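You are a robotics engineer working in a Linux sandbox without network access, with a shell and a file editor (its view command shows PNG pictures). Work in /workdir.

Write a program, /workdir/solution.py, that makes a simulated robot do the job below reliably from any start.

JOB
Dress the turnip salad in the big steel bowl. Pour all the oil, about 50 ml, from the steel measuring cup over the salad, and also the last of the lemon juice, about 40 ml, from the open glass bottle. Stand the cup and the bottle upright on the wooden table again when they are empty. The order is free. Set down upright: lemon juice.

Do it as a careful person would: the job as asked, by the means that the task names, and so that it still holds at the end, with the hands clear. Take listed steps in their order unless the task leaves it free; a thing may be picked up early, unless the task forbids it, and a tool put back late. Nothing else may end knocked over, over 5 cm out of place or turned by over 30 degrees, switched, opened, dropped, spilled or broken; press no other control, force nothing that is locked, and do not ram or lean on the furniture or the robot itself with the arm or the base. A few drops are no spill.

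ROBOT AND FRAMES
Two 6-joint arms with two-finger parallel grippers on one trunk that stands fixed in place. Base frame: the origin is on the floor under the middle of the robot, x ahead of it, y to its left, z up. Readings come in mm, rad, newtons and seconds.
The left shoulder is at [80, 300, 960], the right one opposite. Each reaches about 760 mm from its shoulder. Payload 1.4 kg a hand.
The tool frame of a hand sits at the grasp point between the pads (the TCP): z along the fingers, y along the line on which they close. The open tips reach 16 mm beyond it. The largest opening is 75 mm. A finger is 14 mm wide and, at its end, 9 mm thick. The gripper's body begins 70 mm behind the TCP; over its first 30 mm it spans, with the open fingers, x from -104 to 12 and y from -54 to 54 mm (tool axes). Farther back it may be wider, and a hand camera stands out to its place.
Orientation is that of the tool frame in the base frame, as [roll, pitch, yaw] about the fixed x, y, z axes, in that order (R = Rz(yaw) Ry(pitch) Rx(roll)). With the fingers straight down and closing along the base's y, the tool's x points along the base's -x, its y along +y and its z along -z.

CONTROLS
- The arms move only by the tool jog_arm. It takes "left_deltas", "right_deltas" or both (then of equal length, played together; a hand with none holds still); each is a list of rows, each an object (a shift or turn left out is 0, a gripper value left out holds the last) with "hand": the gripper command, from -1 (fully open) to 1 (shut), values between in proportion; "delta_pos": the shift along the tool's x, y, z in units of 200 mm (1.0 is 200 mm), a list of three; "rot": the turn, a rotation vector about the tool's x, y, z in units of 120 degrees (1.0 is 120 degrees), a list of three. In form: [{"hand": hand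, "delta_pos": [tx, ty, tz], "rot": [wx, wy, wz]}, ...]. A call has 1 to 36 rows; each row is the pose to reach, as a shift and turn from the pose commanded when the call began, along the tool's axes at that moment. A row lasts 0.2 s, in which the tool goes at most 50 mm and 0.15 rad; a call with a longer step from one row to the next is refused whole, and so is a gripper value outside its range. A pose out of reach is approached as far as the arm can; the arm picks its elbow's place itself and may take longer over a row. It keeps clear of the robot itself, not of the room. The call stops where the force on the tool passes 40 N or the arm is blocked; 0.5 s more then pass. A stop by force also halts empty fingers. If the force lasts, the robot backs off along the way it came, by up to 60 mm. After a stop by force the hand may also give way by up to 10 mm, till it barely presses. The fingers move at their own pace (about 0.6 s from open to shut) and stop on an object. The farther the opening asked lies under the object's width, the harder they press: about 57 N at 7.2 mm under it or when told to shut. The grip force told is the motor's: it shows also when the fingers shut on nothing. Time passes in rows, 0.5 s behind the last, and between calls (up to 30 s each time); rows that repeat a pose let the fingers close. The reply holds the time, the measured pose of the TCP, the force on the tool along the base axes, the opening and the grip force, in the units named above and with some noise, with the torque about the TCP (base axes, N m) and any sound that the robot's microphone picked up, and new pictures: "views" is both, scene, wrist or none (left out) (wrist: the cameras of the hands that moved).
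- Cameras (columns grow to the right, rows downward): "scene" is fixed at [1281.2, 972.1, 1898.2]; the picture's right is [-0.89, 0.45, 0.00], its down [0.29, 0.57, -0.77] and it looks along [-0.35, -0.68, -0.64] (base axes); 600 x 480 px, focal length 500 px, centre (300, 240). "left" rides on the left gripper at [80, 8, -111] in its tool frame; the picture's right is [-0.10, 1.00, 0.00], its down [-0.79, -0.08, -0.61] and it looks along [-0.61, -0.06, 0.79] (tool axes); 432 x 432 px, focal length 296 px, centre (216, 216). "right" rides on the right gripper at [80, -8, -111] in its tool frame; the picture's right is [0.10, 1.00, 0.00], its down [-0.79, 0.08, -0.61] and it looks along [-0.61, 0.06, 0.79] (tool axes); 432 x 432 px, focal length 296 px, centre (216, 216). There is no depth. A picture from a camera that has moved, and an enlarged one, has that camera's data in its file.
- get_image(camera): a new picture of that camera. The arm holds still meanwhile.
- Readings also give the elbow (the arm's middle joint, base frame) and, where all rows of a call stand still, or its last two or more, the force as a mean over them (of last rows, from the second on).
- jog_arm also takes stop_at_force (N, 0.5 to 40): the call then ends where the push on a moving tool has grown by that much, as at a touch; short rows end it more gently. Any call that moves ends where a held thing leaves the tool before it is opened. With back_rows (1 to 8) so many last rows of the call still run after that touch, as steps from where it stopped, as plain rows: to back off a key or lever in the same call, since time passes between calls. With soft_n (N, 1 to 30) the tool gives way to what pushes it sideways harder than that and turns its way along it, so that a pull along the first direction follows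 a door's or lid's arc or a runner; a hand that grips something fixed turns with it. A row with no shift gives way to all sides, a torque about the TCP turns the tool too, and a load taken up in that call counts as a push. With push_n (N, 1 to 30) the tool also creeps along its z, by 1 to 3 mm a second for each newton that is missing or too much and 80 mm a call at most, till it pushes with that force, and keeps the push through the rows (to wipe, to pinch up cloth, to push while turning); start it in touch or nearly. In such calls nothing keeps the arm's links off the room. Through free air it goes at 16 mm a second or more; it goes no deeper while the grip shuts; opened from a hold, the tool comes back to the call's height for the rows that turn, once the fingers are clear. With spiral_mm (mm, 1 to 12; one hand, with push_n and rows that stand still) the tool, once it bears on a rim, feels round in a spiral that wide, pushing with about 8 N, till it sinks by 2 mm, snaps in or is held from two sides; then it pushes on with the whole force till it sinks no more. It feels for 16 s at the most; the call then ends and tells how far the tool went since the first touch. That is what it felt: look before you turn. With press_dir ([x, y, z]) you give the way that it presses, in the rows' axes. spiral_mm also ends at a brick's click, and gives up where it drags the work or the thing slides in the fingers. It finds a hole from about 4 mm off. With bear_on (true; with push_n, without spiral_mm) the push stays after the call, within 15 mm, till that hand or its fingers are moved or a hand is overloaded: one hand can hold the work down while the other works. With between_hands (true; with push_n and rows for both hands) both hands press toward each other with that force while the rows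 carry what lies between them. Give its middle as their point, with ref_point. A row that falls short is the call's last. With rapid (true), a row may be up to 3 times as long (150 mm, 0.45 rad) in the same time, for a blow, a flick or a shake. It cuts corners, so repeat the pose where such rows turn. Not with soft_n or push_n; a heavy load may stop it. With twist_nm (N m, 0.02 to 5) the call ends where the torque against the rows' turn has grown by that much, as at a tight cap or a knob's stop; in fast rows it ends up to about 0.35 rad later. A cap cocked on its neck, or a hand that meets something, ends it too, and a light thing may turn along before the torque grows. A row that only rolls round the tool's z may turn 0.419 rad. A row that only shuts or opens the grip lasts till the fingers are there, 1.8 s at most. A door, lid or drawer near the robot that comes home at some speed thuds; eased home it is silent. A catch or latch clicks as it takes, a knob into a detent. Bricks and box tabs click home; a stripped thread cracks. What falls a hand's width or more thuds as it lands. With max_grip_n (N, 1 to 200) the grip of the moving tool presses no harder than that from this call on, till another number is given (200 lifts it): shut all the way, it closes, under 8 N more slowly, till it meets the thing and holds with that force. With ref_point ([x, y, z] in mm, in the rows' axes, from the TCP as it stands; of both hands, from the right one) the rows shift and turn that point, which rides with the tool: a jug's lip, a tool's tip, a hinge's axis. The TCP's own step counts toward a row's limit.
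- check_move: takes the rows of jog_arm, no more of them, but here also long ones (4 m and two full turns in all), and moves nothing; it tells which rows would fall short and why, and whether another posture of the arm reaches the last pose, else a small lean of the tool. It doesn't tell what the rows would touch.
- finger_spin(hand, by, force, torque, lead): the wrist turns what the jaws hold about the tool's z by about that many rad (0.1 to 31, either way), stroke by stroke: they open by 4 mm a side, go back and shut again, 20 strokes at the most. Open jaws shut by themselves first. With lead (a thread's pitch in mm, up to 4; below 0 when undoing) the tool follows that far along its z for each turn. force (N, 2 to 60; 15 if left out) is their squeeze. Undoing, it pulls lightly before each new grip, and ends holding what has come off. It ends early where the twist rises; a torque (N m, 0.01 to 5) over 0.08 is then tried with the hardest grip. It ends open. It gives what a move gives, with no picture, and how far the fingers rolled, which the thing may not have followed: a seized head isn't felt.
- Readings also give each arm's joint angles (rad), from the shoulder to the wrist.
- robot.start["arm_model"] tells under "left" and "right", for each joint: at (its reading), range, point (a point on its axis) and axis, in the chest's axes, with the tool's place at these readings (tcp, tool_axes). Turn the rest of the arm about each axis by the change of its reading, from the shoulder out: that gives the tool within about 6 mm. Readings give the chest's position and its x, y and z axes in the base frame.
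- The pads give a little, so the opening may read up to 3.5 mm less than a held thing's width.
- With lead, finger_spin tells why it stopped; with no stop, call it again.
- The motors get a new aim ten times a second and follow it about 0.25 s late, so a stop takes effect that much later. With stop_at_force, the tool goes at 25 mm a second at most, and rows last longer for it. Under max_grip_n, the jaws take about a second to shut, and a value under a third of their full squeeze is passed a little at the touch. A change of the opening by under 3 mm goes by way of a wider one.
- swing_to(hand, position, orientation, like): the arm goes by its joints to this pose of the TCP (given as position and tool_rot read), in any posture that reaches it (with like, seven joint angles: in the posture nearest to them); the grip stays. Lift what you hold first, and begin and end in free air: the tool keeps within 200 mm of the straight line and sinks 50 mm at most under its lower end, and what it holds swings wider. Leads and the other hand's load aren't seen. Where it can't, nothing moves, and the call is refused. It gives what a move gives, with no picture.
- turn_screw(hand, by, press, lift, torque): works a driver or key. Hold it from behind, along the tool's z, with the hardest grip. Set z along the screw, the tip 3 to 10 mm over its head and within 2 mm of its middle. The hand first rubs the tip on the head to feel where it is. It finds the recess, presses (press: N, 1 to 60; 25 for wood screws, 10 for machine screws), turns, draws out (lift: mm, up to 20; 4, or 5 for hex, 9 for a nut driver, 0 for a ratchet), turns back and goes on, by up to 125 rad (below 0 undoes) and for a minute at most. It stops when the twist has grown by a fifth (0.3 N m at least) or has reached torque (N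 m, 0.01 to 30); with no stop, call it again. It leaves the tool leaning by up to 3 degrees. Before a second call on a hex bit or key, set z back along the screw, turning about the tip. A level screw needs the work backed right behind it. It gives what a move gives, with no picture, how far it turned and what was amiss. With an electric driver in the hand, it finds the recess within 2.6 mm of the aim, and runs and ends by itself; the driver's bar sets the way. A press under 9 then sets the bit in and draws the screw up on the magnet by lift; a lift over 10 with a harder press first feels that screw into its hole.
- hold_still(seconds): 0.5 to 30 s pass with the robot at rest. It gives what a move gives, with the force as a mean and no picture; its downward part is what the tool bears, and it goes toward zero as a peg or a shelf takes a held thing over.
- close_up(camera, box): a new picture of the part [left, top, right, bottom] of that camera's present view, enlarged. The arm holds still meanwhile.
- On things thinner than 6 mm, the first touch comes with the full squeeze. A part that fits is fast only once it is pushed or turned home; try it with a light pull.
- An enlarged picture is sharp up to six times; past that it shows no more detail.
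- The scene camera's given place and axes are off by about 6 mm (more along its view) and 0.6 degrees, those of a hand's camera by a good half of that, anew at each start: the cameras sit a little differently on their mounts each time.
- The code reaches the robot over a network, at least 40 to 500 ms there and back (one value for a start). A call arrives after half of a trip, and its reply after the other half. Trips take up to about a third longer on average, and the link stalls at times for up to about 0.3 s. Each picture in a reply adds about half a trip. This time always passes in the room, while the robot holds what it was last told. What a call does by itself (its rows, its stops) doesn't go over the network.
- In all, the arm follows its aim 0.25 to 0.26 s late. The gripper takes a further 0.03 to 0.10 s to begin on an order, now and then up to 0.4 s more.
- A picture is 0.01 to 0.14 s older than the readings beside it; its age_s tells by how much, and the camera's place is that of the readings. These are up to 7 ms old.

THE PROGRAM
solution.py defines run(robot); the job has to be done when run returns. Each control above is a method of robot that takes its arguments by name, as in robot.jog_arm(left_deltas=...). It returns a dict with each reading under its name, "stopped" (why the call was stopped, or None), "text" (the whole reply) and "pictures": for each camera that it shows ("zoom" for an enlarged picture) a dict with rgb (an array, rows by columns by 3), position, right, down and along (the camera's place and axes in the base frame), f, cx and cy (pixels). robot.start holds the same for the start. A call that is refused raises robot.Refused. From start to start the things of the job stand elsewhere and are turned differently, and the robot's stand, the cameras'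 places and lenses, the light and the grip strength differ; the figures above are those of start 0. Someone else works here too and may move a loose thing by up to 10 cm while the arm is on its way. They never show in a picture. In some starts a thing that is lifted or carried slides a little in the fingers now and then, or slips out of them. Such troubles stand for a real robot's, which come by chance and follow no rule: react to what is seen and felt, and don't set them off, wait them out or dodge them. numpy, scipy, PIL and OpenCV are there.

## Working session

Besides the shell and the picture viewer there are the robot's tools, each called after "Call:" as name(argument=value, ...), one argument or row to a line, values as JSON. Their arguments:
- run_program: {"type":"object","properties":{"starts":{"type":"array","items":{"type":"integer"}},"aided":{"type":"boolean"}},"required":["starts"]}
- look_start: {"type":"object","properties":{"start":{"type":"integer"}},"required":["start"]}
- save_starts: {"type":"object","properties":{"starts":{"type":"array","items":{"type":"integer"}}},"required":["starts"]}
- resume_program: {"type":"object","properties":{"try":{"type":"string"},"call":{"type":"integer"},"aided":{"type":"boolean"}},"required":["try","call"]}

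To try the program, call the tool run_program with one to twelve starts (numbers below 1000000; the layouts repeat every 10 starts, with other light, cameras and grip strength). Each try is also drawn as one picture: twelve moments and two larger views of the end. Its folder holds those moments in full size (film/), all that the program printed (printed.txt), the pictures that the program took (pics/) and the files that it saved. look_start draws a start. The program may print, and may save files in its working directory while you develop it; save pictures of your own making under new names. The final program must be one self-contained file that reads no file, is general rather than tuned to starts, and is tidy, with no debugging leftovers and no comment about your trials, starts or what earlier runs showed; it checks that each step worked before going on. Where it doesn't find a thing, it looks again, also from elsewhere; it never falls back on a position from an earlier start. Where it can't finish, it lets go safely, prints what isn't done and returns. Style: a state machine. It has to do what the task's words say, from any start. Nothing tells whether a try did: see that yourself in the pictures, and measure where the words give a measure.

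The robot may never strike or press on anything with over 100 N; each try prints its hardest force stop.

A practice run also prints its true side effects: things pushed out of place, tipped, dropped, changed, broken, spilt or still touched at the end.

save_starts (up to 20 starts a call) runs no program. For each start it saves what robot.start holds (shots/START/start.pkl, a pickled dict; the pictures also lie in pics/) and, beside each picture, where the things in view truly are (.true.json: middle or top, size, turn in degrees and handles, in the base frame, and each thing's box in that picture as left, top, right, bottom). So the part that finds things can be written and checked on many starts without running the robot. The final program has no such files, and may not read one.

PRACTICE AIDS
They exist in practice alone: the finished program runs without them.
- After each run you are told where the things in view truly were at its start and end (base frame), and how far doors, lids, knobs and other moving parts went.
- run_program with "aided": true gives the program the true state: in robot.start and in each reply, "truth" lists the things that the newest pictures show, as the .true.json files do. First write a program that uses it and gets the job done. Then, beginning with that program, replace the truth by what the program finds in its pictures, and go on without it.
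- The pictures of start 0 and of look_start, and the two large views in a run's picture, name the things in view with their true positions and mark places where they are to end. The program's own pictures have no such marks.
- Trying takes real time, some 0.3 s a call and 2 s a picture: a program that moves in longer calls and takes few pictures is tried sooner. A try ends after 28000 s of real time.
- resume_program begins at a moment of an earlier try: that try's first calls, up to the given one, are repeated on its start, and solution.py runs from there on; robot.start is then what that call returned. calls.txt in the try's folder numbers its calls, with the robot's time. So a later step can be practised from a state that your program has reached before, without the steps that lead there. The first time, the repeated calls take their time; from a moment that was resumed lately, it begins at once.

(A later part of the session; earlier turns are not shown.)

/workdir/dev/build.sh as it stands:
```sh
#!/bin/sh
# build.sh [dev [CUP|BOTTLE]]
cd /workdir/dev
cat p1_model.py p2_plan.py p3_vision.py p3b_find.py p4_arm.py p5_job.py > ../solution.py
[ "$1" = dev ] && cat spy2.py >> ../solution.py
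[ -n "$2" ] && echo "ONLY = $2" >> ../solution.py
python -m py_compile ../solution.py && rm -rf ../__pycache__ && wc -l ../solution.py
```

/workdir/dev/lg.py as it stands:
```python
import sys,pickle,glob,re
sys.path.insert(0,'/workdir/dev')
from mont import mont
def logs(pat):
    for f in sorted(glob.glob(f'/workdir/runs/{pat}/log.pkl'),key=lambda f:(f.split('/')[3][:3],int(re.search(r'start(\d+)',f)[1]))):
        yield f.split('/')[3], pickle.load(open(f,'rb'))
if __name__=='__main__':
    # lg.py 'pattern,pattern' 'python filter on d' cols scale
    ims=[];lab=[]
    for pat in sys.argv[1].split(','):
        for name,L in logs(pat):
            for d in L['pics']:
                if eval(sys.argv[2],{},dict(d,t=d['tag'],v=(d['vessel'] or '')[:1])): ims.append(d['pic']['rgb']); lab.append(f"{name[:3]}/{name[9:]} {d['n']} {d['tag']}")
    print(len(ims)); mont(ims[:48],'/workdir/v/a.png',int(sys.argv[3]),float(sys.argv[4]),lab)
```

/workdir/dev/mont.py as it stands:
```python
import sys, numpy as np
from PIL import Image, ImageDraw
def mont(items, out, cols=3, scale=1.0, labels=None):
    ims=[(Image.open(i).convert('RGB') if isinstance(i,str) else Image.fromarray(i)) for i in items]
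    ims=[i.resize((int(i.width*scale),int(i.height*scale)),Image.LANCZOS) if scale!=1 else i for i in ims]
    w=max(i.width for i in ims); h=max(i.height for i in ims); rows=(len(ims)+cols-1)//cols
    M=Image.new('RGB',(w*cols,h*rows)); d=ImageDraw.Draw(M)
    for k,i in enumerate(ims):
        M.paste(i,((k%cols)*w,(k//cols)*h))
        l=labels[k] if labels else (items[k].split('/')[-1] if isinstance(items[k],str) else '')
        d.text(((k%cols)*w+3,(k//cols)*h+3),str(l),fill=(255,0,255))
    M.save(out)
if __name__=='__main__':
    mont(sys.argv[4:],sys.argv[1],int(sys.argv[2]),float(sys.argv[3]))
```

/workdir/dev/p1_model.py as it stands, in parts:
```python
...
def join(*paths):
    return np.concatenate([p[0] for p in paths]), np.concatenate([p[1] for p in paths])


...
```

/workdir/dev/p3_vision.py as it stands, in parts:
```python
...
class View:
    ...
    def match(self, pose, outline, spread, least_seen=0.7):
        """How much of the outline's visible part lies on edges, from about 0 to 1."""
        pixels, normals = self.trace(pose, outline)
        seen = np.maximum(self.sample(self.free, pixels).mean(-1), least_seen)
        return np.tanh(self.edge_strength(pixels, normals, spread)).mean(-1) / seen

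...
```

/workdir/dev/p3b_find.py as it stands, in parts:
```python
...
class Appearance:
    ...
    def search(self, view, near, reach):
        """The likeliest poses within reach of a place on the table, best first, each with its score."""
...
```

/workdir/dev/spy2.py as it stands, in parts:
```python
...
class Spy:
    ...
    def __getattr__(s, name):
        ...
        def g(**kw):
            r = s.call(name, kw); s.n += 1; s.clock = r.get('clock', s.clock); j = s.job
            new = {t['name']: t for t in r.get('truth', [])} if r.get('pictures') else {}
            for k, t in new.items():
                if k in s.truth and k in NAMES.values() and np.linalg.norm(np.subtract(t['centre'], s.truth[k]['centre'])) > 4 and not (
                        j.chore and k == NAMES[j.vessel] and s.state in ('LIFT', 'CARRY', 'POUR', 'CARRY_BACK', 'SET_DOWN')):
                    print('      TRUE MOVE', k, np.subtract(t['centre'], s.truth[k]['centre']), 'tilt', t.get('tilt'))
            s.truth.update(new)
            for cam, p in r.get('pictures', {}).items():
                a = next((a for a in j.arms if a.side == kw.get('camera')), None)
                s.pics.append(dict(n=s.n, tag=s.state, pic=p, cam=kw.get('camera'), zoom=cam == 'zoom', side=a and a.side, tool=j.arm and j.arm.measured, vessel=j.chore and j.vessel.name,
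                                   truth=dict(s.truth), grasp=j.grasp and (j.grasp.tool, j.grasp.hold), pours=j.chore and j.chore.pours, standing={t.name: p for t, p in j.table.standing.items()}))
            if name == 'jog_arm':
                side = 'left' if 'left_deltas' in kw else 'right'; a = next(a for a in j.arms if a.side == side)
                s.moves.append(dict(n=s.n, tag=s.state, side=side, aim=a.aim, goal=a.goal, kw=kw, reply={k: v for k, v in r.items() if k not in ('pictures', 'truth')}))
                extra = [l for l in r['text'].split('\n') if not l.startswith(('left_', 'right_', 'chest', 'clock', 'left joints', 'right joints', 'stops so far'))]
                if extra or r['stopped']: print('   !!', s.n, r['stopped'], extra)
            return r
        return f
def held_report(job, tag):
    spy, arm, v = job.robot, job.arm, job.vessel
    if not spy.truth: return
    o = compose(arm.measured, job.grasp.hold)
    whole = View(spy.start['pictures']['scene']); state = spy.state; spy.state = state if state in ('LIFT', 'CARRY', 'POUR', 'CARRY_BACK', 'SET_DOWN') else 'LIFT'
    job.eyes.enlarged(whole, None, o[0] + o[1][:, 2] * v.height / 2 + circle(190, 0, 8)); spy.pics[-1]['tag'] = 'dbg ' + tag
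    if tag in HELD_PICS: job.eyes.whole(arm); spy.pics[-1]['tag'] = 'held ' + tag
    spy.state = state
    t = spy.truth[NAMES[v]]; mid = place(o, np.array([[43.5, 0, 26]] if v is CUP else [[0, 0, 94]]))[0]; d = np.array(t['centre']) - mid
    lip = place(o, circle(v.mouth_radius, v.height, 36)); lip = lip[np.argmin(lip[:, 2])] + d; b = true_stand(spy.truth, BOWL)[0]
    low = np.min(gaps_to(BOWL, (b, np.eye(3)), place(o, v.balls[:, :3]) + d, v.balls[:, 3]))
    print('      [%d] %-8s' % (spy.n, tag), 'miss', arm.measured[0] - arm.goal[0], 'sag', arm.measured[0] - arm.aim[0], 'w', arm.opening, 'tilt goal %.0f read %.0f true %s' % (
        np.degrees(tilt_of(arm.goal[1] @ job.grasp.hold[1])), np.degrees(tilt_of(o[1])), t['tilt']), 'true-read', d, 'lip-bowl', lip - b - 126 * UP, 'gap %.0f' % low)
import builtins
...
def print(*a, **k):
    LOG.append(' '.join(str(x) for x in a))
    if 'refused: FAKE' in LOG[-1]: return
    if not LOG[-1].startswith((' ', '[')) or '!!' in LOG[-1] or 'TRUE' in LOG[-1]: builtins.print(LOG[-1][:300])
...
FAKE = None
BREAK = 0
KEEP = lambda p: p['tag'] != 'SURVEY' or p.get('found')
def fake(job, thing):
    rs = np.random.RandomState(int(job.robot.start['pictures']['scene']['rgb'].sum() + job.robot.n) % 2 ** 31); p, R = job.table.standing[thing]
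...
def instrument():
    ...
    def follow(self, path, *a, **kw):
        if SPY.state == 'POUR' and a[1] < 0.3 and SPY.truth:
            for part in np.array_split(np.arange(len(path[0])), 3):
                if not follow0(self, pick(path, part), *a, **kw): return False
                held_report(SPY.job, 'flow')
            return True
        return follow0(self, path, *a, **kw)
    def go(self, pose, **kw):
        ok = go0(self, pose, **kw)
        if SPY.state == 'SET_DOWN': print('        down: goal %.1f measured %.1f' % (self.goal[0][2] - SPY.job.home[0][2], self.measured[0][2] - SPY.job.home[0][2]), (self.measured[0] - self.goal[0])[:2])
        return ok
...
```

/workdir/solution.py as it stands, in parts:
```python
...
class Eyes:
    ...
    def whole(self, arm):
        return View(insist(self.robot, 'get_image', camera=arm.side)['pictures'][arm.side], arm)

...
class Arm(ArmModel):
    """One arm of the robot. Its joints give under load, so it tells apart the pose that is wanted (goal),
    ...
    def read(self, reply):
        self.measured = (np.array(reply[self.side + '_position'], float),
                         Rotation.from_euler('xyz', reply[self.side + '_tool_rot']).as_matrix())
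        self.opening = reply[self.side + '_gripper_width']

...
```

```bash
cd /workdir; cut -c1-200 runs/019_start357912/log.txt | sed -n '/\] .*s SIGHT/,$p' | tail -50; head -c 1500 runs/019_start357912/calls.txt
```

```text
[94] 156s SIGHT
      [96] find salad bowl scene [613.3 -24.5 894.1] score 0.88 lean 0.6
      refute new 0.88 old 0.88
      glance SIGHT moved 0.0 
      [100] find salad bowl right [614.8 -11.2 896.8] score 0.77 lean 3.2
      [102] find salad bowl scene [613.6 -24.3 894.4] score 0.86 lean 0.6
      [104] find measuring cup scene [491.  310.1 898.2] score 0.88 lean 0.4
      [106] find bottle scene [ 520.8 -222.4  895.2] score 0.84 lean 0.7
      [110] find bottle right [ 521.5 -225.2  892.5] score 0.78 lean 4.3 liquid 0.042
[110] 175s APPROACH
      [113] find salad bowl scene [615.  -11.2 894.1] score 0.88 lean 0.6
      refute new 0.88 old 0.88
      glance APPROACH moved 0.0 gap 70
[113] 183s ALIGN
      [115] track 0.62 off [ 5.9 -4.9 13.2] lean [-2.7 -3.7] miss 1.3
      [117] track 0.65 off [-0.8 -0.7  0.9] lean [-2.4 -3.8] miss 2.4
      [120] track 0.61 off [1.5 0.5 0.2] lean [-2.3 -4. ] miss 0.7
      [123] track 0.62 off [-0.7 -1.1  0.7] lean [-2.2 -3.6] miss 1.9
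      [125] track 0.62 off [-0.1  1.1 -0.2] lean [-2.1 -3.5] miss 0.9
[125] 204s GRIP
[129] 214s LIFT
[132] 219s CARRY
      [134] find salad bowl scene [615.  -11.2 900. ] score 0.88 lean 0.6
      refute new 0.88 old 0.88
      glance CARRY moved 0.0 
      [139] find salad bowl scene [615.3 -11.  900.3] score 0.87 lean 0.6
      refute new 0.87 old 0.87
      glance CARRY moved 0.0 
      [143] find salad bowl scene [615.6 -11.  900.6] score 0.84 lean 0.6
      refute new 0.84 old 0.85
      glance CARRY moved 0.0 
[143] 237s POUR
[151] 263s CARRY_BACK
      [153] find salad bowl scene [615.2 -11.  900.2] score 0.87 lean 0.6
      refute new 0.87 old 0.87
      glance CARRY_BACK moved 0.0 
   !! 154 stopped in row 7 (right hand): the held thing left the tool; the commanded pose is now the measured one ['heard: thud', 'stopped in row 7 (right hand): the held thing left the tool; the comm
bottle: it slipped out of the fingers
[154] 267s LET_GO
[156] 273s INSPECT
      [161] find bottle right none
      [170] find bottle right none
      [177] find bottle right none
      [179] find bottle scene none
      [181] find bottle scene [518.6 -99.3 925.7] score 0.86 lean 0.6
      [183] find bottle scene [520.2 -98.6 927. ] score 0.86 lean 0.6
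      [187] find bottle right [ 490.4 -111.1  900.4] score 0.74 lean 2.6 liquid 0.003
[187] 308s PARK
[188] 313s NEXT_VESSEL
end 188 313.3
1 3.0 s jog_arm
2 6.2 s jog_arm
3 6.4 s close_up
4 7.6 s close_up
5 8.9 s close_up
6 9.5 s close_up
7 11.5 s close_up
8 12.2 s close_up
9 13.8 s close_up
10 14.5 s close_up
11 15.7 s close_up
12 16.4 s close_up
13 17.4 s close_up
14 18.5 s close_up
15 19.4 s close_up
16 20.0 s close_up
17 21.5 s close_up
18 22.6 s close_up
19 24.1 s close_up
20 26.0 s close_up
21 26.8 s close_up
22 27.7 s close_up
23 29.1 s close_up
24 30.0 s close_up
25 31.7 s close_up
26 34.3 s close_up
27 34.8 s close_up
28 39.4 s jog_arm
29 39.6 s get_image
30 39.9 s close_up
31 40.6 s close_up
32 41.6 s close_up
33 42.3 s close_up
34 43.6 s close_up
35 44.2 s close_up
36 45.1 s close_up
37 45.6 s close_up
38 49.4 s jog_arm
39 49.6 s get_image
40 49.9 s close_up
41 50.7 s close_up
42 55.5 s jog_arm
43 55.6 s close_up
44 56.2 s close_up
45 58.7 s jog_arm
46 58.9 s get_image
47 61.8 s jog_arm
48 63.9 s jog_arm
49 65.6 s jog_arm
50 67.0 s jog_arm
51 67.2 s close_up
52 67.8 s close_up
53 72.9 s jog_arm
54 75.6 s jog_arm
55 78.3 s jog_arm
56 81.0 s jog_arm
57 81.2 s close_up
58 81.8 s close_up
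59 84.6 s jog_arm
60 84.8 s close_up
61 85.4 s close_up
62 89.5 s jog_arm
63 92.1 s jog_arm
64 94.7 s jog_arm
65 97.2 s jog_arm
66 99.7 s jog_arm
67 102.2 s jog_arm
68 104.7 s jog_arm
69 111.4 s hold_still
70 114.1 s jog_arm
71 116.9 s jog_arm
72 119.6 s jog_arm
73 119.8 s close_up
74 120.3 s close_up
75 126.2 s jog_arm
76 129.1 s jog_arm
77 132.0 s jog_arm
78 133.5 s jog_arm
79 134.8 s jog_arm
80 136.2 s jog_arm
81 137.
```

View /workdir/runs/019_start131070/film.png

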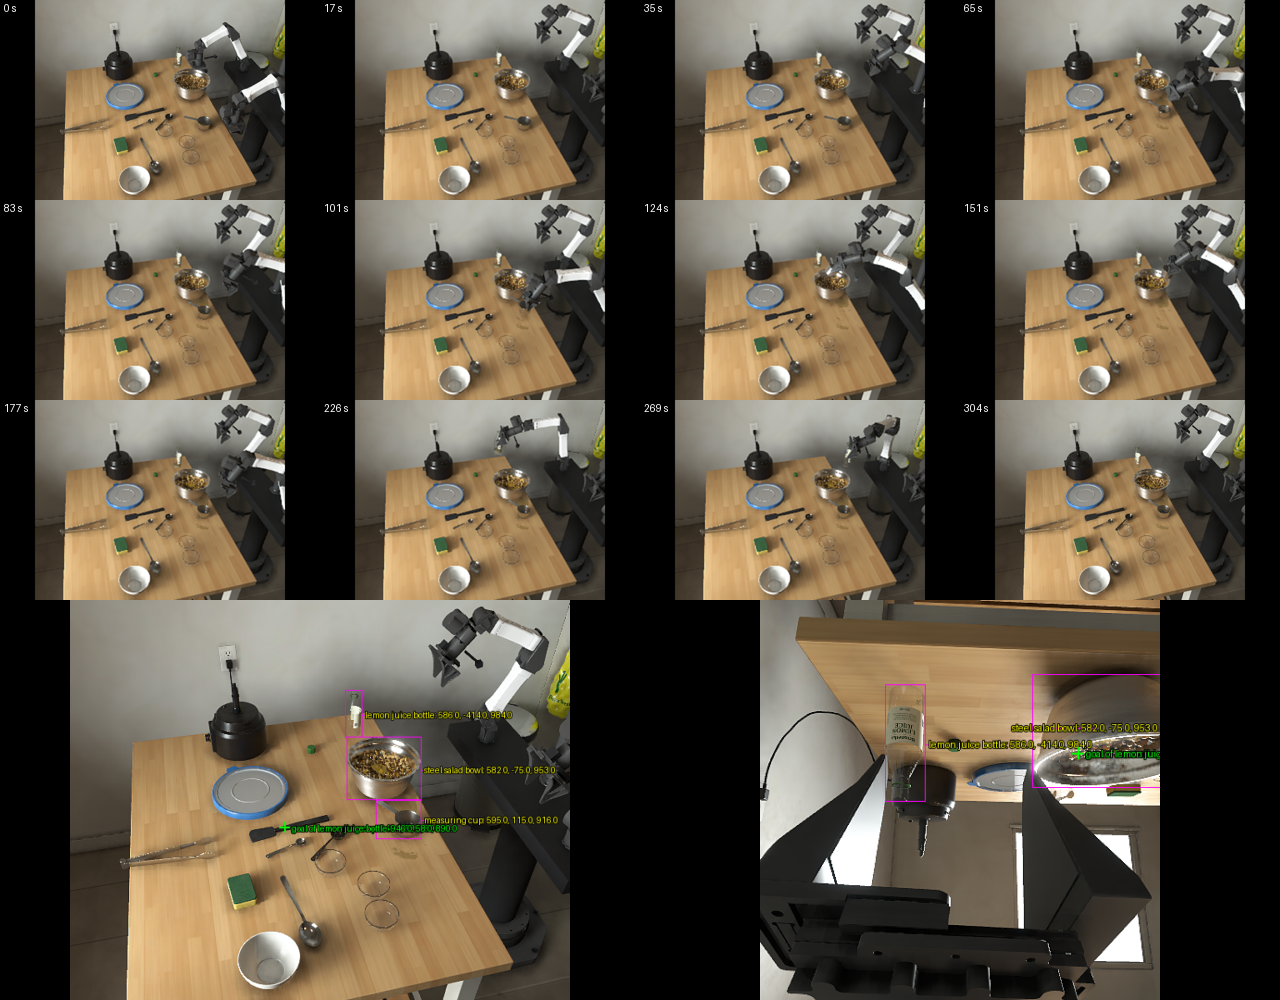

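```bash
cd /workdir; for s in 823547 294714; do echo == $s; grep -v "find\|refute\|glance\|down:\|track" runs/019_start$s/log.txt | cut -c1-120 | tr '\n' '|'; echo; done; sed -n 50,60p runs/019_start131070/calls.txt; sed -n 148,156p runs/019_start357912/calls.txt; grep -il "slid\|slipped" runs/*/printed.txt | tr '\n' ' '; ls runs/*/log.pkl
```

```text
== 823547
[0] 0s RAISE_HANDS|[2] 6s SURVEY|[25] 6s NEXT_VESSEL|[25] 6s CHOOSE_ARM|[25] 6s SIGHT|[41] 43s APPROACH|[44] 48s ALIGN|[49] 54s GRIP|[55] 64s LIFT|[57] 67s CARRY|[67] 80s POUR|[78] 116s CARRY_BACK|[82] 123s SET_DOWN|[93] 137s LET_GO|[95] 140s INSPECT|[99] 143s PARK|[100] 146s NEXT_VESSEL|[100] 146s CHOOSE_ARM|[100] 146s SIGHT|[116] 163s APPROACH|[119] 169s ALIGN|[131] 187s GRIP|[136] 195s LIFT|bottle: it has slid in the fingers|[138] 199s SET_DOWN|[143] 206s LET_GO|[145] 211s SIGHT|[161] 227s APPROACH|[164] 234s ALIGN|[184] 263s GRIP|[190] 273s LIFT|[192] 276s CARRY|[203] 291s POUR|[211] 317s CARRY_BACK|[215] 323s SET_DOWN|[225] 335s LET_GO|[227] 340s INSPECT|[231] 343s PARK|[232] 346s NEXT_VESSEL|end 232 346.1|
== 294714
[0] 0s RAISE_HANDS|[2] 6s SURVEY|[24] 6s NEXT_VESSEL|[24] 6s CHOOSE_ARM|[24] 6s SIGHT|[40] 42s APPROACH|[43] 49s ALIGN|[48] 54s GRIP|[51] 60s LIFT|measuring cup: it has slid in the fingers|[52] 62s SET_DOWN|[63] 75s LET_GO|[65] 78s SIGHT|[81] 95s APPROACH|[84] 103s ALIGN|[91] 110s GRIP|[97] 122s LIFT|[98] 124s CARRY|[110] 144s POUR|[121] 179s CARRY_BACK|[126] 191s SET_DOWN|[136] 203s LET_GO|[138] 207s INSPECT|[142] 210s PARK|[143] 214s NEXT_VESSEL|[143] 214s CHOOSE_ARM|[143] 214s SIGHT|[159] 226s APPROACH|[162] 232s ALIGN|[176] 256s GRIP|[180] 265s LIFT|[182] 268s CARRY|[194] 287s POUR|[202] 312s CARRY_BACK|[206] 320s SET_DOWN|[217] 333s LET_GO|[219] 338s INSPECT|[223] 340s PARK|[224] 344s NEXT_VESSEL|end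 224 343.8|
50 53.9 s jog_arm
51 54.0 s get_image
52 56.6 s jog_arm
53 58.5 s jog_arm
54 60.2 s jog_arm
55 60.2 s close_up
56 60.6 s close_up
57 64.7 s jog_arm
58 66.5 s jog_arm
59 68.1 s jog_arm
60 68.2 s close_up
148 254.5 s hold_still
149 257.4 s jog_arm
150 260.3 s jog_arm
151 263.4 s jog_arm
152 263.6 s close_up
153 264.1 s close_up
154 267.4 s jog_arm
155 269.3 s jog_arm
156 273.1 s jog_arm
runs/009_start0/printed.txt runs/009_start2/printed.txt runs/009_start6/printed.txt runs/013_start25/printed.txt runs/013_start29/printed.txt runs/015_start57/printed.txt runs/016_start1003/printed.txt runs/017_start560786/printed.txt runs/017_start902744/printed.txt runs/018_start65/printed.txt runs/019_start131070/printed.txt runs/019_start294714/printed.txt runs/019_start357912/printed.txt runs/019_start823547/printed.txt runs/003_start0/log.pkl
runs/004_start19/log.pkl
runs/005_start9/log.pkl
runs/007_start0/log.pkl
runs/007_start9/log.pkl
```

```bash
cd /workdir/dev; python - <<'E'
s=open('spy2.py').read()
s=s.replace("""                if extra or r['stopped']: print('   !!', s.n, r['stopped'], extra)
""","""                if extra or r['stopped']: print('   !!', s.n, r['stopped'], extra)
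                if s.state in ('GRIP', 'LIFT', 'CARRY', 'POUR', 'CARRY_BACK', 'SET_DOWN'):
                    print('         felt [%d] %.1fs rows %d w %.1f grip %.0f z %.0f' % (s.n, s.clock, len(kw[side + '_deltas']), r[side + '_gripper_width'], r[side + '_grip_force'], r[side + '_position'][2]), 'F', np.array(r[side + '_contact_force']))
""")
s=s.replace("""    def go(self, pose, **kw):""","""    jog0 = Arm.jog
    def jog(self, rows, hand=None):
        ok = jog0(self, rows, hand)
        if EACH and SPY.truth and SPY.state in ('LIFT', 'CARRY', 'POUR', 'CARRY_BACK'): held_report(SPY.job, 'each')
        return ok
    Arm.jog = jog
    def go(self, pose, **kw):""")
s=s.replace("if SPY.state == 'POUR' and a[1] < 0.3 and SPY.truth:","if SPY.state == 'POUR' and a[1] < 0.3 and SPY.truth and not EACH:")
s=s.replace("BREAK = 0\n","BREAK = 0\nEACH = False\n")
s=s.replace("KEEP = lambda p: p['tag'] != 'SURVEY' or p.get('found')","KEEP = lambda p: p['tag'].startswith(('dbg', 'held')) or p['side'] and p.get('found')")
s=s.replace("'true-read', d, 'lip-bowl'","'true-read', d, 'in tool', d @ arm.measured[1], 'lip-bowl'")
open('spy2.py','w').write(s)
E
./build.sh dev; printf "EACH = True\nREPORT = ('GRIP',)\n" >> ../solution.py
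```

```text
1724 ../solution.py
```

Call:
run_program(
  starts=[131070,357912],
  aided=true,
)

```text
start 131070: the program ran to its end; ended at 283 s after 222 calls; force stops 0; side effects: none; picture: runs/020_start131070/film.png
truly, at the start (base frame, mm): measuring cup middle [642.0, 225.0, 916.0], turned -31.0 degrees; steel salad bowl middle [582.0, -75.0, 953.0], turned 85.0 degrees; prep table top [946.0, 58.0, 890.0], turned 90.0 degrees; lemon juice bottle middle [578.0, -412.0, 984.0], turned -101.0 degrees; small glass prep bowl middle [753.0, 370.0, 913.0], turned 90.0 degrees; lemon juice bottle cap middle [770.0, -330.0, 901.0], turned 90.0 degrees; small glass prep bowl middle [764.0, 473.0, 913.0], turned 130.0 degrees; measuring tablespoon middle [832.0, 163.0, 900.0], turned 38.0 degrees
truly, at the end (base frame, mm): measuring cup middle [643.0, 221.0, 916.0], turned -28.0 degrees; steel salad bowl middle [582.0, -75.0, 953.0], turned 85.0 degrees; prep table top [946.0, 58.0, 890.0], turned 90.0 degrees; lemon juice bottle middle [586.0, -412.0, 984.0], turned -95.0 degrees
truly, parts that move: processor spindle turns from 0 (shut) to 360 (open) degrees: 0 at the start, 0 to 0 on the way, 0 at the end
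      TRUE MOVE measuring cup [  5.  -3. -41.] tilt 0
      TRUE MOVE lemon juice bottle [  6.  -1. -45.] tilt 0
end 222 282.7

start 357912: the program ran to its end; ended at 303 s after 207 calls; force stops 0; side effects: none; picture: runs/020_start357912/film.png
truly, at the start (base frame, mm): measuring cup middle [485.0, 256.0, 916.0], turned -91.0 degrees; steel salad bowl middle [618.0, -22.0, 953.0], turned 90.0 degrees; prep table top [896.0, 58.0, 890.0], turned 90.0 degrees; lemon juice bottle middle [525.0, -233.0, 984.0], turned -73.0 degrees; small glass prep bowl middle [703.0, 370.0, 913.0], turned 90.0 degrees; lemon juice bottle cap middle [720.0, -330.0, 901.0], turned 90.0 degrees; small glass prep bowl middle [714.0, 473.0, 913.0], turned 130.0 degrees
truly, at the end (base frame, mm): measuring cup middle [492.0, 256.0, 916.0], turned -92.0 degrees; steel salad bowl middle [618.0, -22.0, 953.0], turned 90.0 degrees; prep table top [896.0, 58.0, 890.0], turned 90.0 degrees; lemon juice bottle middle [520.0, -230.0, 984.0], turned -64.0 degrees
      TRUE MOVE measuring cup [  2.   1. -42.] tilt 0
      TRUE MOVE lemon juice bottle [ 10.   2. -25.] tilt 0
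end 207 302.6
```

```bash
cd /workdir; cat > dev/felt.py <<'E'
import sys,re
for f in sys.argv[1:]:
    print('==',f); st=''
    L=open(f'/workdir/runs/{f}/log.txt').read().split('\n')
    for i,l in enumerate(L):
        m=re.match(r'\[\d+\] \d+s (\w+)',l)
        if m: st=m[1]
        if 'felt' in l and st not in('SET_DOWN',):
            a=re.search(r'\] ([\d.]+)s rows (\d+) w ([\d.-]+) grip (\S+) z (\d+)',l); n=L[i+1]
            b=re.search(r'read (\d+) true (\S+) true-read.*in tool (\[.*?\])',n)
            print('%-10s'%st,*a.groups(),*(b.groups() if b else ()))
        elif not l.startswith((' ','[')): print(l)
E
python dev/felt.py 020_start131070 020_start357912
```

```text
== 020_start131070
GRIP       57.5 8 74.8 0 945
GRIP       58.7 3 74.8 0 944
GRIP       59.9 3 74.8 0 943
GRIP       61.0 3 74.8 0 943
GRIP       62.2 3 74.8 0 942
GRIP       64.0 4 4.8 57 942 3 0 [11.6  5.4 10.7]
LIFT       65.7 5 4.6 57 974 2 3 [11.7  5.8 11.1]
CARRY      71.0 10 4.6 57 1076 13 13 [11.8  2.  11. ]
CARRY      73.7 10 4.6 57 1120 18 17 [14.5  4.6 10.7]
CARRY      76.4 10 4.6 57 1125 19 17 [16.2  5.3 11.3]
CARRY      79.2 10 4.6 57 1121 20 17 [17.6  6.8 13.2]
CARRY      82.6 4 4.6 57 1122 22 20 [17.7  8.2 13.1]
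POUR       87.1 10 4.6 57 1129 36 35 [18.4 10.  12.7]
POUR       89.8 10 4.6 57 1132 50 50 [18.1 14.4 12. ]
POUR       92.5 10 4.5 56 1142 64 65 [14.8 18.5 10.6]
POUR       95.2 10 4.7 57 1153 82 82 [10.2 20.   9.3]
POUR       97.9 10 4.6 57 1158 99 99 [ 3.2 21.3  9.8]
POUR       100.6 10 4.6 57 1191 117 117 [ 3.1 19.6  7.8]
POUR       109.9 10 4.6 57 1134 79 80 [ 9.7 20.2  9.8]
POUR       112.6 10 4.1 57 1154 49 51 [13.7 15.4 11. ]
POUR       115.3 10 4.1 57 1112 18 18 [15.   6.5 13.4]
CARRY_BACK 120.1 11 4.1 58 1116 18 19 [13.   2.1 11.5]
CARRY_BACK 123.0 11 4.0 57 1127 20 21 [8.8 1.1 9.7]
CARRY_BACK 125.9 11 4.0 57 982 3 4 [9.9 4.4 9.7]
GRIP       190.8 8 75.2 0 993
GRIP       192.0 3 75.2 0 990
GRIP       193.1 3 75.2 0 990
GRIP       194.7 4 59.2 57 990 6 0 [14.7  5.1 12.9]
LIFT       196.4 5 59.2 57 996 3 5 [16.   5.7 13.5]
LIFT       197.7 3 59.2 57 1028 6 1 [17.1  4.6 13.4]
CARRY      202.9 9 59.2 56 1124 7 1 [17.8  4.8 14.3]
CARRY      205.4 9 59.2 56 1172 7 1 [17.1  2.2 14. ]
CARRY      207.9 9 59.2 56 1164 5 1 [15.8 -1.3 13.5]
CARRY      210.4 9 59.2 56 1158 3 2 [12.9 -3.3 12.9]
CARRY      213.1 9 59.2 56 1172 3 1 [10.  -5.3 11.5]
CARRY      217.2 8 59.2 56 1141 24 26 [ 7.8 -1.2 11.1]
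CARRY      219.5 8 59.2 56 1078 42 43 [ 6.7  2.6 10.5]
CARRY      221.8 8 59.2 56 1104 63 64 [ 3.4  6.7 11.1]
POUR       226.4 10 59.2 56 1118 81 81 [ 0.9  6.9 13.3]
POUR       229.1 10 58.8 56 1136 100 100 [-4.3  6.6 12.7]
POUR       231.8 10 58.8 56 1161 118 119 [-8.7  4.1 13.2]
POUR       234.5 10 58.6 53 1164 135 136 [-12.5  -1.5  14. ]
POUR       242.0 11 58.6 54 1117 89 90 [-5.   8.5 13.5]
POUR       244.9 11 58.6 53 1077 43 45 [ 7.   1.  12.9]
POUR       247.9 11 58.6 54 1168 3 2 [ 8.6 -6.  14.1]
CARRY_BACK 252.7 11 58.6 53 1155 3 2 [12.9  0.5 13.4]
CARRY_BACK 255.7 11 58.6 53 1163 6 0 [15.4  5.6 15.3]
CARRY_BACK 258.6 11 58.6 53 1036 7 1 [15.3  6.6 14. ]
end 222 282.7

== 020_start357912
GRIP       64.7 8 74.9 0 933
GRIP       66.6 4 6.2 59 933 2 1 [0.9 2.9 3. ]
LIFT       68.7 5 6.2 59 960 2 2 [0.7 3.1 3.1]
LIFT       70.3 3 6.1 59 971 2 1 [1.1 3.1 4.5]
CARRY      76.4 10 5.1 59 1091 3 4 [0.5 2.4 4.7]
CARRY      79.4 10 5.1 59 1119 5 7 [2.  4.1 5.3]
CARRY      82.4 10 5.1 59 1113 12 14 [4.7 5.2 5.8]
CARRY      85.5 10 5.1 59 1115 19 20 [5.7 6.3 8.2]
CARRY      89.4 4 5.1 59 1113 23 24 [7.  7.1 7.7]
POUR       94.5 9 4.7 59 1129 36 38 [7.5 6.9 7.7]
POUR       97.5 9 4.7 59 1123 49 51 [7.8 9.7 7.8]
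POUR       100.3 9 4.7 59 1138 61 63 [ 6.4 12.9  7.9]
POUR       103.2 9 4.6 59 1141 73 74 [ 3.5 15.4  7.7]
POUR       106.0 9 4.8 58 1141 87 88 [-0.4 18.2  6.7]
POUR       108.9 9 4.8 59 1151 103 103 [-3.8 16.7  8. ]
POUR       111.7 9 4.8 59 1169 116 116 [-5.9 14.2  8.2]
POUR       121.4 10 4.8 59 1129 81 82 [ 2.6 16.   7. ]
POUR       124.5 10 4.8 59 1143 52 54 [ 4.9 12.8  7.2]
POUR       127.5 10 4.8 59 1106 18 20 [6.1 7.  8.2]
CARRY_BACK 133.1 11 4.8 59 1115 9 11 [2.6 2.2 6.7]
CARRY_BACK 136.3 11 4.8 59 1117 2 3 [-0.7  0.8  6.2]
CARRY_BACK 139.6 11 4.2 59 977 2 6 [-0.5  0.4  6.9]
GRIP       211.9 8 75.1 0 984
GRIP       213.2 3 75.1 0 982
GRIP       214.5 3 75.1 0 980
GRIP       216.1 3 75.1 0 982
GRIP       217.4 3 75.1 0 981
GRIP       219.5 4 58.8 59 982 4 1 [ 9.4 -2.3  2.5]
LIFT       221.9 5 58.8 59 1006 3 1 [37.1 -1.6 -0.9]
LIFT       223.5 3 58.8 59 1010 3 1 [37.3  0.  -0.4]
LIFT       225.2 3 58.8 59 1017 3 1 [37.7 -1.8 -0.3]
CARRY      231.1 9 58.8 59 1121 5 3 [38.2 -0.6 -0.2]
CARRY      234.0 9 58.8 59 1162 3 2 [36.9 -3.  -0.4]
CARRY      236.8 9 58.8 59 1154 1 2 [36.1 -3.6  1.2]
CARRY      242.1 10 58.8 59 1122 32 31 [34.3  5.4  3.7]
CARRY      245.2 10 58.8 59 1105 63 61 [29.9  8.1  4.7]
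POUR       250.4 10 57.8 51 1117 82 81 [28.   8.1  4.3]
POUR       253.4 10 57.8 51 1134 100 98 [26.   7.9  6.9]
POUR       256.5 10 57.1 51 1154 119 117 [22.2  5.   7.1]
POUR       259.5 10 57.1 51 1164 136 133 [20.1  1.1  6.9]
POUR       267.4 11 57.1 51 1112 94 92 [25.2  8.   4.8]
POUR       270.6 11 57.1 51 1082 46 45 [34.8  5.7  2.7]
POUR       273.9 11 57.1 51 1155 1 2 [37.6 -4.1 -0.6]
CARRY_BACK 279.5 11 57.1 50 1148 2 2 [37.9 -0.9 -2.5]
CARRY_BACK 282.7 11 57.1 51 1032 5 4 [37.7  0.2 -3.3]
end 207 302.6
```

```bash
cd /workdir/dev; ./build.sh dev; cat >> ../solution.py <<'E'
EACH = True
REPORT = ('GRIP',)
HELD_PICS = ('grip', 'each')
KEEP = lambda p: p['tag'].startswith('held') or p['tag'] == 'ALIGN'
E
python - <<'E'
s=open('/workdir/solution.py').read()
s=s.replace("    if tag in HELD_PICS: job.eyes.whole(arm); spy.pics[-1]['tag'] = 'held ' + tag","    if tag in HELD_PICS: job.eyes.whole(arm); spy.pics[-1].update(tag='held ' + state, opening=arm.opening, truth=spy.pics[-2]['truth'])")
open('/workdir/solution.py','w').write(s)
s=open('/workdir/dev/spy2.py').read()
s=s.replace("    if tag in HELD_PICS: job.eyes.whole(arm); spy.pics[-1]['tag'] = 'held ' + tag","    if tag in HELD_PICS: job.eyes.whole(arm); spy.pics[-1].update(tag='held ' + state, opening=arm.opening, truth=spy.pics[-2]['truth'])")
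open('/workdir/dev/spy2.py','w').write(s)
E
```

```text
1724 ../solution.py
```

Call:
run_program(
  starts=[357912,294714,823547,1003,65],
  aided=true,
)

```text
start 357912: the program ran to its end; ended at 327 s after 254 calls; force stops 0; side effects: none; picture: runs/021_start357912/film.png
truly, at the start (base frame, mm): measuring cup middle [485.0, 256.0, 916.0], turned -91.0 degrees; steel salad bowl middle [618.0, -22.0, 953.0], turned 90.0 degrees; prep table top [896.0, 58.0, 890.0], turned 90.0 degrees; lemon juice bottle middle [525.0, -233.0, 984.0], turned -73.0 degrees; small glass prep bowl middle [703.0, 370.0, 913.0], turned 90.0 degrees; lemon juice bottle cap middle [720.0, -330.0, 901.0], turned 90.0 degrees; small glass prep bowl middle [714.0, 473.0, 913.0], turned 130.0 degrees
truly, at the end (base frame, mm): measuring cup middle [490.0, 255.0, 916.0], turned -97.0 degrees; steel salad bowl middle [618.0, -22.0, 953.0], turned 90.0 degrees; prep table top [896.0, 58.0, 890.0], turned 90.0 degrees; lemon juice bottle middle [531.0, -230.0, 984.0], turned -66.0 degrees
      TRUE MOVE measuring cup [  4.   1. -52.] tilt 0
      TRUE MOVE lemon juice bottle [  9.   1. -48.] tilt 0
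end 254 326.7

start 294714: the program ran to its end; ended at 357 s after 313 calls; force stops 0; side effects: none; picture: runs/021_start294714/film.png
truly, at the start (base frame, mm): measuring cup middle [519.0, 277.0, 916.0], turned -108.0 degrees; steel salad bowl middle [514.0, -113.0, 953.0], turned -87.0 degrees; prep table top [846.0, 58.0, 890.0], turned 90.0 degrees; lemon juice bottle middle [554.0, -295.0, 984.0], turned -109.0 degrees; small glass prep bowl middle [653.0, 370.0, 913.0], turned 90.0 degrees; lemon juice bottle cap middle [670.0, -330.0, 901.0], turned 90.0 degrees; small glass prep bowl middle [664.0, 473.0, 913.0], turned 130.0 degrees; measuring tablespoon middle [732.0, 163.0, 900.0], turned 38.0 degrees; small glass prep bowl middle [749.0, 261.0, 913.0], turned 170.0 degrees
truly, at the end (base frame, mm): measuring cup middle [527.0, 283.0, 916.0], turned -101.0 degrees; steel salad bowl middle [514.0, -113.0, 953.0], turned -87.0 degrees; prep table top [846.0, 58.0, 890.0], turned 90.0 degrees; lemon juice bottle middle [557.0, -292.0, 984.0], turned -113.0 degrees; small glass prep bowl middle [653.0, 370.0, 913.0], turned 90.0 degrees
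truly, parts that move: processor spindle turns from 0 (shut) to 360 (open) degrees: 0 at the start, 0 to 0 on the way, 0 at the end
measuring cup: it has slid in the fingers
      TRUE MOVE measuring cup [  5.   1. -25.] tilt 0
      TRUE MOVE measuring cup [  5.  -1. -78.] tilt 0
      TRUE MOVE lemon juice bottle [  6.  -2. -43.] tilt 0
end 313 356.7

start 823547: the program ran to its end; ended at 286 s after 253 calls; force stops 0; side effects: none; picture: runs/021_start823547/film.png
truly, at the start (base frame, mm): measuring cup middle [553.0, 208.0, 916.0], turned 56.0 degrees; steel salad bowl middle [568.0, -22.0, 953.0], turned 90.0 degrees; prep table top [846.0, 58.0, 890.0], turned 90.0 degrees; lemon juice bottle middle [498.0, -192.0, 984.0], turned -175.0 degrees; small glass prep bowl middle [653.0, 370.0, 913.0], turned 90.0 degrees; lemon juice bottle cap middle [670.0, -330.0, 901.0], turned 90.0 degrees; small glass prep bowl middle [664.0, 473.0, 913.0], turned 130.0 degrees; measuring tablespoon middle [732.0, 163.0, 900.0], turned 38.0 degrees; small glass prep bowl middle [749.0, 261.0, 913.0], turned 170.0 degrees
truly, at the end (base frame, mm): measuring cup middle [558.0, 216.0, 916.0], turned 70.0 degrees; steel salad bowl middle [568.0, -22.0, 953.0], turned 90.0 degrees; prep table top [846.0, 58.0, 890.0], turned 90.0 degrees; lemon juice bottle middle [506.0, -192.0, 984.0], turned -172.0 degrees; small glass prep bowl middle [653.0, 370.0, 913.0], turned 90.0 degrees
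      TRUE MOVE measuring cup [  1.   5. -63.] tilt 0
      TRUE MOVE lemon juice bottle [  7.   2. -40.] tilt 0
end 253 286.1

start 1003: the program ran to its end; ended at 286 s after 261 calls; force stops 0; side effects: none; picture: runs/021_start1003/film.png
truly, at the start (base frame, mm): measuring cup middle [472.0, 189.0, 916.0], turned -86.0 degrees; steel salad bowl middle [544.0, -85.0, 953.0], turned -173.0 degrees; prep table top [896.0, 8.0, 890.0], turned 90.0 degrees; lemon juice bottle middle [509.0, -436.0, 984.0], turned 138.0 degrees; small glass prep bowl middle [703.0, 320.0, 913.0], turned 90.0 degrees; lemon juice bottle cap middle [720.0, -380.0, 901.0], turned 90.0 degrees; small glass prep bowl middle [714.0, 423.0, 913.0], turned 130.0 degrees
truly, at the end (base frame, mm): measuring cup middle [476.0, 185.0, 916.0], turned -92.0 degrees; steel salad bowl middle [544.0, -85.0, 953.0], turned -173.0 degrees; prep table top [896.0, 8.0, 890.0], turned 90.0 degrees; lemon juice bottle middle [517.0, -440.0, 984.0], turned 138.0 degrees
      TRUE MOVE measuring cup [  1.  -2. -60.] tilt 0
      TRUE MOVE lemon juice bottle [  6.  -2. -47.] tilt 0
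end 261 285.7

start 65: the program ran to its end; ended at 323 s after 249 calls; force stops 0; side effects: none; picture: runs/021_start65/film.png
truly, at the start (base frame, mm): measuring cup middle [515.0, 258.0, 916.0], turned -76.0 degrees; steel salad bowl middle [500.0, -65.0, 953.0], turned -2.0 degrees; prep table top [846.0, 58.0, 890.0], turned 90.0 degrees; lemon juice bottle middle [547.0, -256.0, 984.0], turned -50.0 degrees; small glass prep bowl middle [653.0, 370.0, 913.0], turned 90.0 degrees; lemon juice bottle cap middle [670.0, -330.0, 901.0], turned 90.0 degrees; small glass prep bowl middle [664.0, 473.0, 913.0], turned 130.0 degrees; measuring tablespoon middle [732.0, 163.0, 900.0], turned 38.0 degrees; small glass prep bowl middle [749.0, 261.0, 913.0], turned 170.0 degrees
truly, at the end (base frame, mm): measuring cup middle [525.0, 257.0, 916.0], turned -84.0 degrees; steel salad bowl middle [500.0, -65.0, 953.0], turned -2.0 degrees; prep table top [846.0, 58.0, 890.0], turned 90.0 degrees; lemon juice bottle middle [565.0, -246.0, 984.0], turned -49.0 degrees; small glass prep bowl middle [653.0, 370.0, 913.0], turned 90.0 degrees
truly, parts that move: processor spindle turns from 0 (shut) to 360 (open) degrees: 0 at the start, 0 to 0 on the way, 0 at the end
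      TRUE MOVE measuring cup [  6.   1. -40.] tilt 0
      TRUE MOVE lemon juice bottle [ 15.   6. -29.] tilt 0
end 249 323.3
```

```bash
cd /workdir; ls -la runs/021_*/log.pkl | awk '{printf "%d ", $5/1e6}'; echo; cat > dev/mk_held.py <<'E'
import sys,pickle,numpy as np,cv2
from lg import *
out=[]
for name,L in logs(sys.argv[1]):
    for d in L['pics']:
        d=dict(d,run=name); d['pic']=dict(d['pic']); d['pic']['rgb']=cv2.imencode('.png',d['pic']['rgb'])[1]; out.append(d)
    pickle.dump(out,open(f'held_{name}.pkl','wb')); out=[]
E
cd dev; python mk_held.py '021_*'; ls -la held_*; cat > felt2.py <<'E'
import sys,re
for f in sys.argv[1:]:
    print('\n==',f); st='';last=''
    L=open(f'/workdir/runs/{f}/log.txt').read().split('\n')
    for i,l in enumerate(L):
        m=re.match(r'\[\d+\] \d+s (\w+)',l)
        if m: st=m[1]
        b=re.search(r' w ([\d.]+) tilt goal \d+ read (\d+) true (\S+) true-read.*in tool (\[.*?\])',l)
        if b:
            if st!=last: print('\n' if st=='GRIP' else '',st,end=':'); last=st
            print(' %s/%+d/%s'%(b[1],int(b[3])-int(b[2]),','.join('%.0f'%float(x) for x in b[4][1:-1].split())),end='')
E
python felt2.py 021_start357912 021_start294714 021_start823547 021_start1003 021_start65
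```

```text
26 29 24 24 24 
-rw-r--r-- 1 agent agent 12896725 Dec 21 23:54 held_021_start1003.pkl
-rw-r--r-- 1 agent agent 13267560 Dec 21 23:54 held_021_start294714.pkl
-rw-r--r-- 1 agent agent 11062925 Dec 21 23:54 held_021_start357912.pkl
-rw-r--r-- 1 agent agent 11394758 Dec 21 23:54 held_021_start65.pkl
-rw-r--r-- 1 agent agent 11867838 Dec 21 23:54 held_021_start823547.pkl

== 021_start357912

 GRIP: 5.7/-2/2,1,4 LIFT: 5.7/-1/2,2,4 4.7/+2/1,0,7 CARRY: 4.9/+2/1,0,6 4.9/+3/3,3,5 4.9/+4/5,3,7 4.8/+3/6,5,8 4.8/+3/7,6,7 POUR: 4.8/+3/8,7,8 4.8/+2/8,8,8 4.8/+3/7,11,8 4.8/+2/4,14,7 3.7/+2/-1,14,9 3.7/+1/-3,14,9 3.7/+0/-6,12,10 3.6/+3/2,12,7 3.6/+6/6,10,8 3.6/+6/8,4,9 CARRY_BACK: 3.6/+6/3,-1,8 3.6/+6/0,-2,7 3.6/+5/1,-2,6
 GRIP: 59.0/-4/10,-2,3 LIFT: 59.0/+3/11,-2,2 59.0/-2/12,-2,3 CARRY: 59.0/-4/12,-4,3 59.0/-2/11,-4,4 58.2/+3/11,-4,5 58.2/+0/10,5,7 58.2/-1/4,8,7 POUR: 58.2/+0/0,8,9 58.2/+0/-2,8,11 57.8/-1/-5,5,11 57.8/+0/-7,1,12 57.8/+0/-3,8,9 57.8/-1/8,5,8 57.8/+3/11,-3,4 CARRY_BACK: 57.8/+0/12,-2,3 57.8/-4/11,-1,3
== 021_start294714

 GRIP: 4.7/-2/9,-2,7 LIFT: 3.3/-2/6,-3,16
 GRIP: 4.3/+1/-3,7,13 LIFT: 4.2/+3/-3,7,14 4.2/+2/-4,7,13 CARRY: 4.2/+3/-4,6,14 4.2/+6/-4,7,12 4.2/+5/-2,7,13 4.2/+4/0,8,14 4.2/+5/2,9,15 4.2/+5/3,11,16 POUR: 4.2/+5/2,12,17 4.2/+5/1,12,16 4.2/+4/2,16,16 4.4/+3/0,18,15 3.7/+4/-6,21,14 3.2/+2/-11,21,15 3.2/+1/-11,20,14 3.2/+5/-5,20,14 3.2/+9/-3,17,15 3.2/+7/-2,9,16 CARRY_BACK: 3.2/+8/-5,8,14 3.2/+9/-10,9,12 3.2/+8/-8,11,12
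 GRIP: 58.3/+1/-1,3,-8 LIFT: 58.3/+0/0,3,-7 58.3/+1/-0,3,-7 CARRY: 57.6/+0/-0,2,-8 57.6/+0/-1,2,-9 57.6/+0/-1,3,-10 57.6/+1/-1,3,-11 57.6/-1/1,-0,-14 57.6/-1/4,-1,-14 POUR: 57.6/-1/4,-1,-16 57.6/+0/6,-0,-17 57.4/+1/9,1,-19 57.4/+3/11,2,-20 57.4/+0/4,-0,-18 57.4/-1/2,-1,-13 57.4/+1/-2,4,-11 CARRY_BACK: 57.4/+0/-1,4,-8 57.4/+0/-0,5,-8
== 021_start823547

 GRIP: 5.6/-4/-3,-4,-4 LIFT: 5.6/-3/-2,-4,-4 5.6/-3/-2,-4,-4 CARRY: 4.9/+4/-2,-4,-5 4.9/+5/-3,-3,-6 4.9/+4/-3,-5,-6 3.9/+10/-7,-8,-4 POUR: 3.6/+12/-11,-6,-2 3.6/+11/-12,-1,-3 3.7/+10/-13,1,-3 3.2/+9/-14,6,-2 3.2/+8/-14,9,-2 3.2/+6/-15,13,1 3.2/+4/-11,15,2 3.2/+8/-15,6,-2 3.2/+12/-11,-6,-2 3.2/+12/-5,-4,-6 CARRY_BACK: 3.2/+12/-4,-4,-4 3.2/+8/-4,-1,-4
 GRIP: 58.4/-2/2,0,-12 LIFT: 58.4/+0/3,0,-11 58.4/-2/3,1,-11 CARRY: 58.4/-4/1,1,-11 58.4/-2/3,-0,-10 58.4/-2/6,-0,-9 58.4/+3/4,-2,-9 58.4/+3/4,-3,-9 58.4/+4/1,-4,-11 POUR: 58.4/+3/-0,-4,-10 58.4/+3/-0,-3,-11 58.1/+3/0,-1,-13 58.1/+2/-0,-0,-14 58.1/+4/-2,-4,-11 58.1/+3/4,-1,-8 58.1/-2/4,2,-9 CARRY_BACK: 58.1/-2/2,2,-9 58.1/-2/3,2,-11
== 021_start1003

 GRIP: 5.7/-3/9,2,10 LIFT: 5.5/+1/10,4,10 5.5/-3/10,3,10 CARRY: 5.5/-3/10,4,10 5.5/-3/11,5,10 5.5/-3/13,8,10 5.5/-3/16,9,10 5.5/-3/16,10,11 POUR: 3.9/+0/18,12,14 3.9/+0/18,18,13 4.4/-1/11,23,13 4.3/-1/7,27,12 4.3/-2/-1,29,12 4.1/-3/-8,27,12 4.1/-1/6,24,12 4.1/+1/16,16,13 3.5/+3/15,7,12 CARRY_BACK: 3.5/+3/12,4,12 2.8/+7/7,-0,12 2.8/+7/9,1,12
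 GRIP: 58.9/-1/-3,-1,6 LIFT: 58.9/+1/-1,-1,7 58.9/+0/-2,-0,6 CARRY: 58.9/-1/-2,-1,5 58.9/+1/-2,-1,5 58.9/+1/-0,1,7 58.9/+2/2,1,6 58.9/-2/1,4,6 58.9/-2/0,5,8 58.9/-2/-2,5,8 POUR: 58.9/-3/-4,6,9 58.9/-2/-3,6,12 58.5/-3/-6,7,13 58.5/-2/-9,6,14 58.5/-2/-5,6,10 58.5/-2/1,3,9 58.5/+1/1,0,6 CARRY_BACK: 58.5/+1/-0,1,5 58.5/-1/-2,-0,5 58.5/-2/-3,-1,6
== 021_start65

 GRIP: 5.0/-3/3,-2,3 LIFT: 4.9/-2/4,-2,3 4.9/-3/4,-2,3 CARRY: 4.9/+0/2,-1,2 4.9/+1/3,0,3 4.9/+2/1,-0,3 4.9/+3/-1,-2,3 4.9/+1/2,-3,3 POUR: 4.9/+1/5,-5,1 4.9/+0/9,-4,0 4.9/+0/11,-2,1 5.0/+0/10,1,-1 4.9/-1/8,2,-0 4.9/-1/8,3,-0 4.9/+0/6,-0,1 4.9/+0/5,-3,2 4.4/+7/-2,-3,4 CARRY_BACK: 4.4/+6/-2,-2,3 4.4/+5/0,-2,4 4.4/+0/2,-1,3
 GRIP: 57.6/-5/3,1,-13 LIFT: 57.6/-4/4,2,-12 57.6/-3/4,2,-11 CARRY: 57.6/+0/3,2,-12 57.6/-1/2,2,-13 57.6/+2/-0,4,-12 57.6/-4/6,6,-10 57.7/-5/13,4,-5 POUR: 57.7/-5/15,1,-4 57.7/-5/16,-2,-1 57.7/-4/16,-6,-0 57.7/-4/13,-11,0 57.7/-7/13,-1,1 57.7/-6/9,6,-1 57.7/+5/6,4,-1 CARRY_BACK: 57.7/+5/9,2,-2 57.7/-1/10,2,-2
```

```bash
cd /workdir/dev; python - <<'E'
from lg import *
ims=[];lab=[]
for name,L in logs('021_start357912'):
    H=[d for d in L['pics'] if d['tag'].startswith('held')]
    for v in ('measuring cup','bottle'):
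        h=[d for d in H if d['vessel']==v]
        for i in (0,2,5,10,len(h)-7,len(h)-1): ims.append(h[i]['pic']['rgb'][::-1,::-1].copy()); lab.append(h[i]['tag']+' %d'%h[i]['n'])
mont(ims,'/workdir/v/a.png',4,0.75,lab)
E
```

```text
(no output)
```

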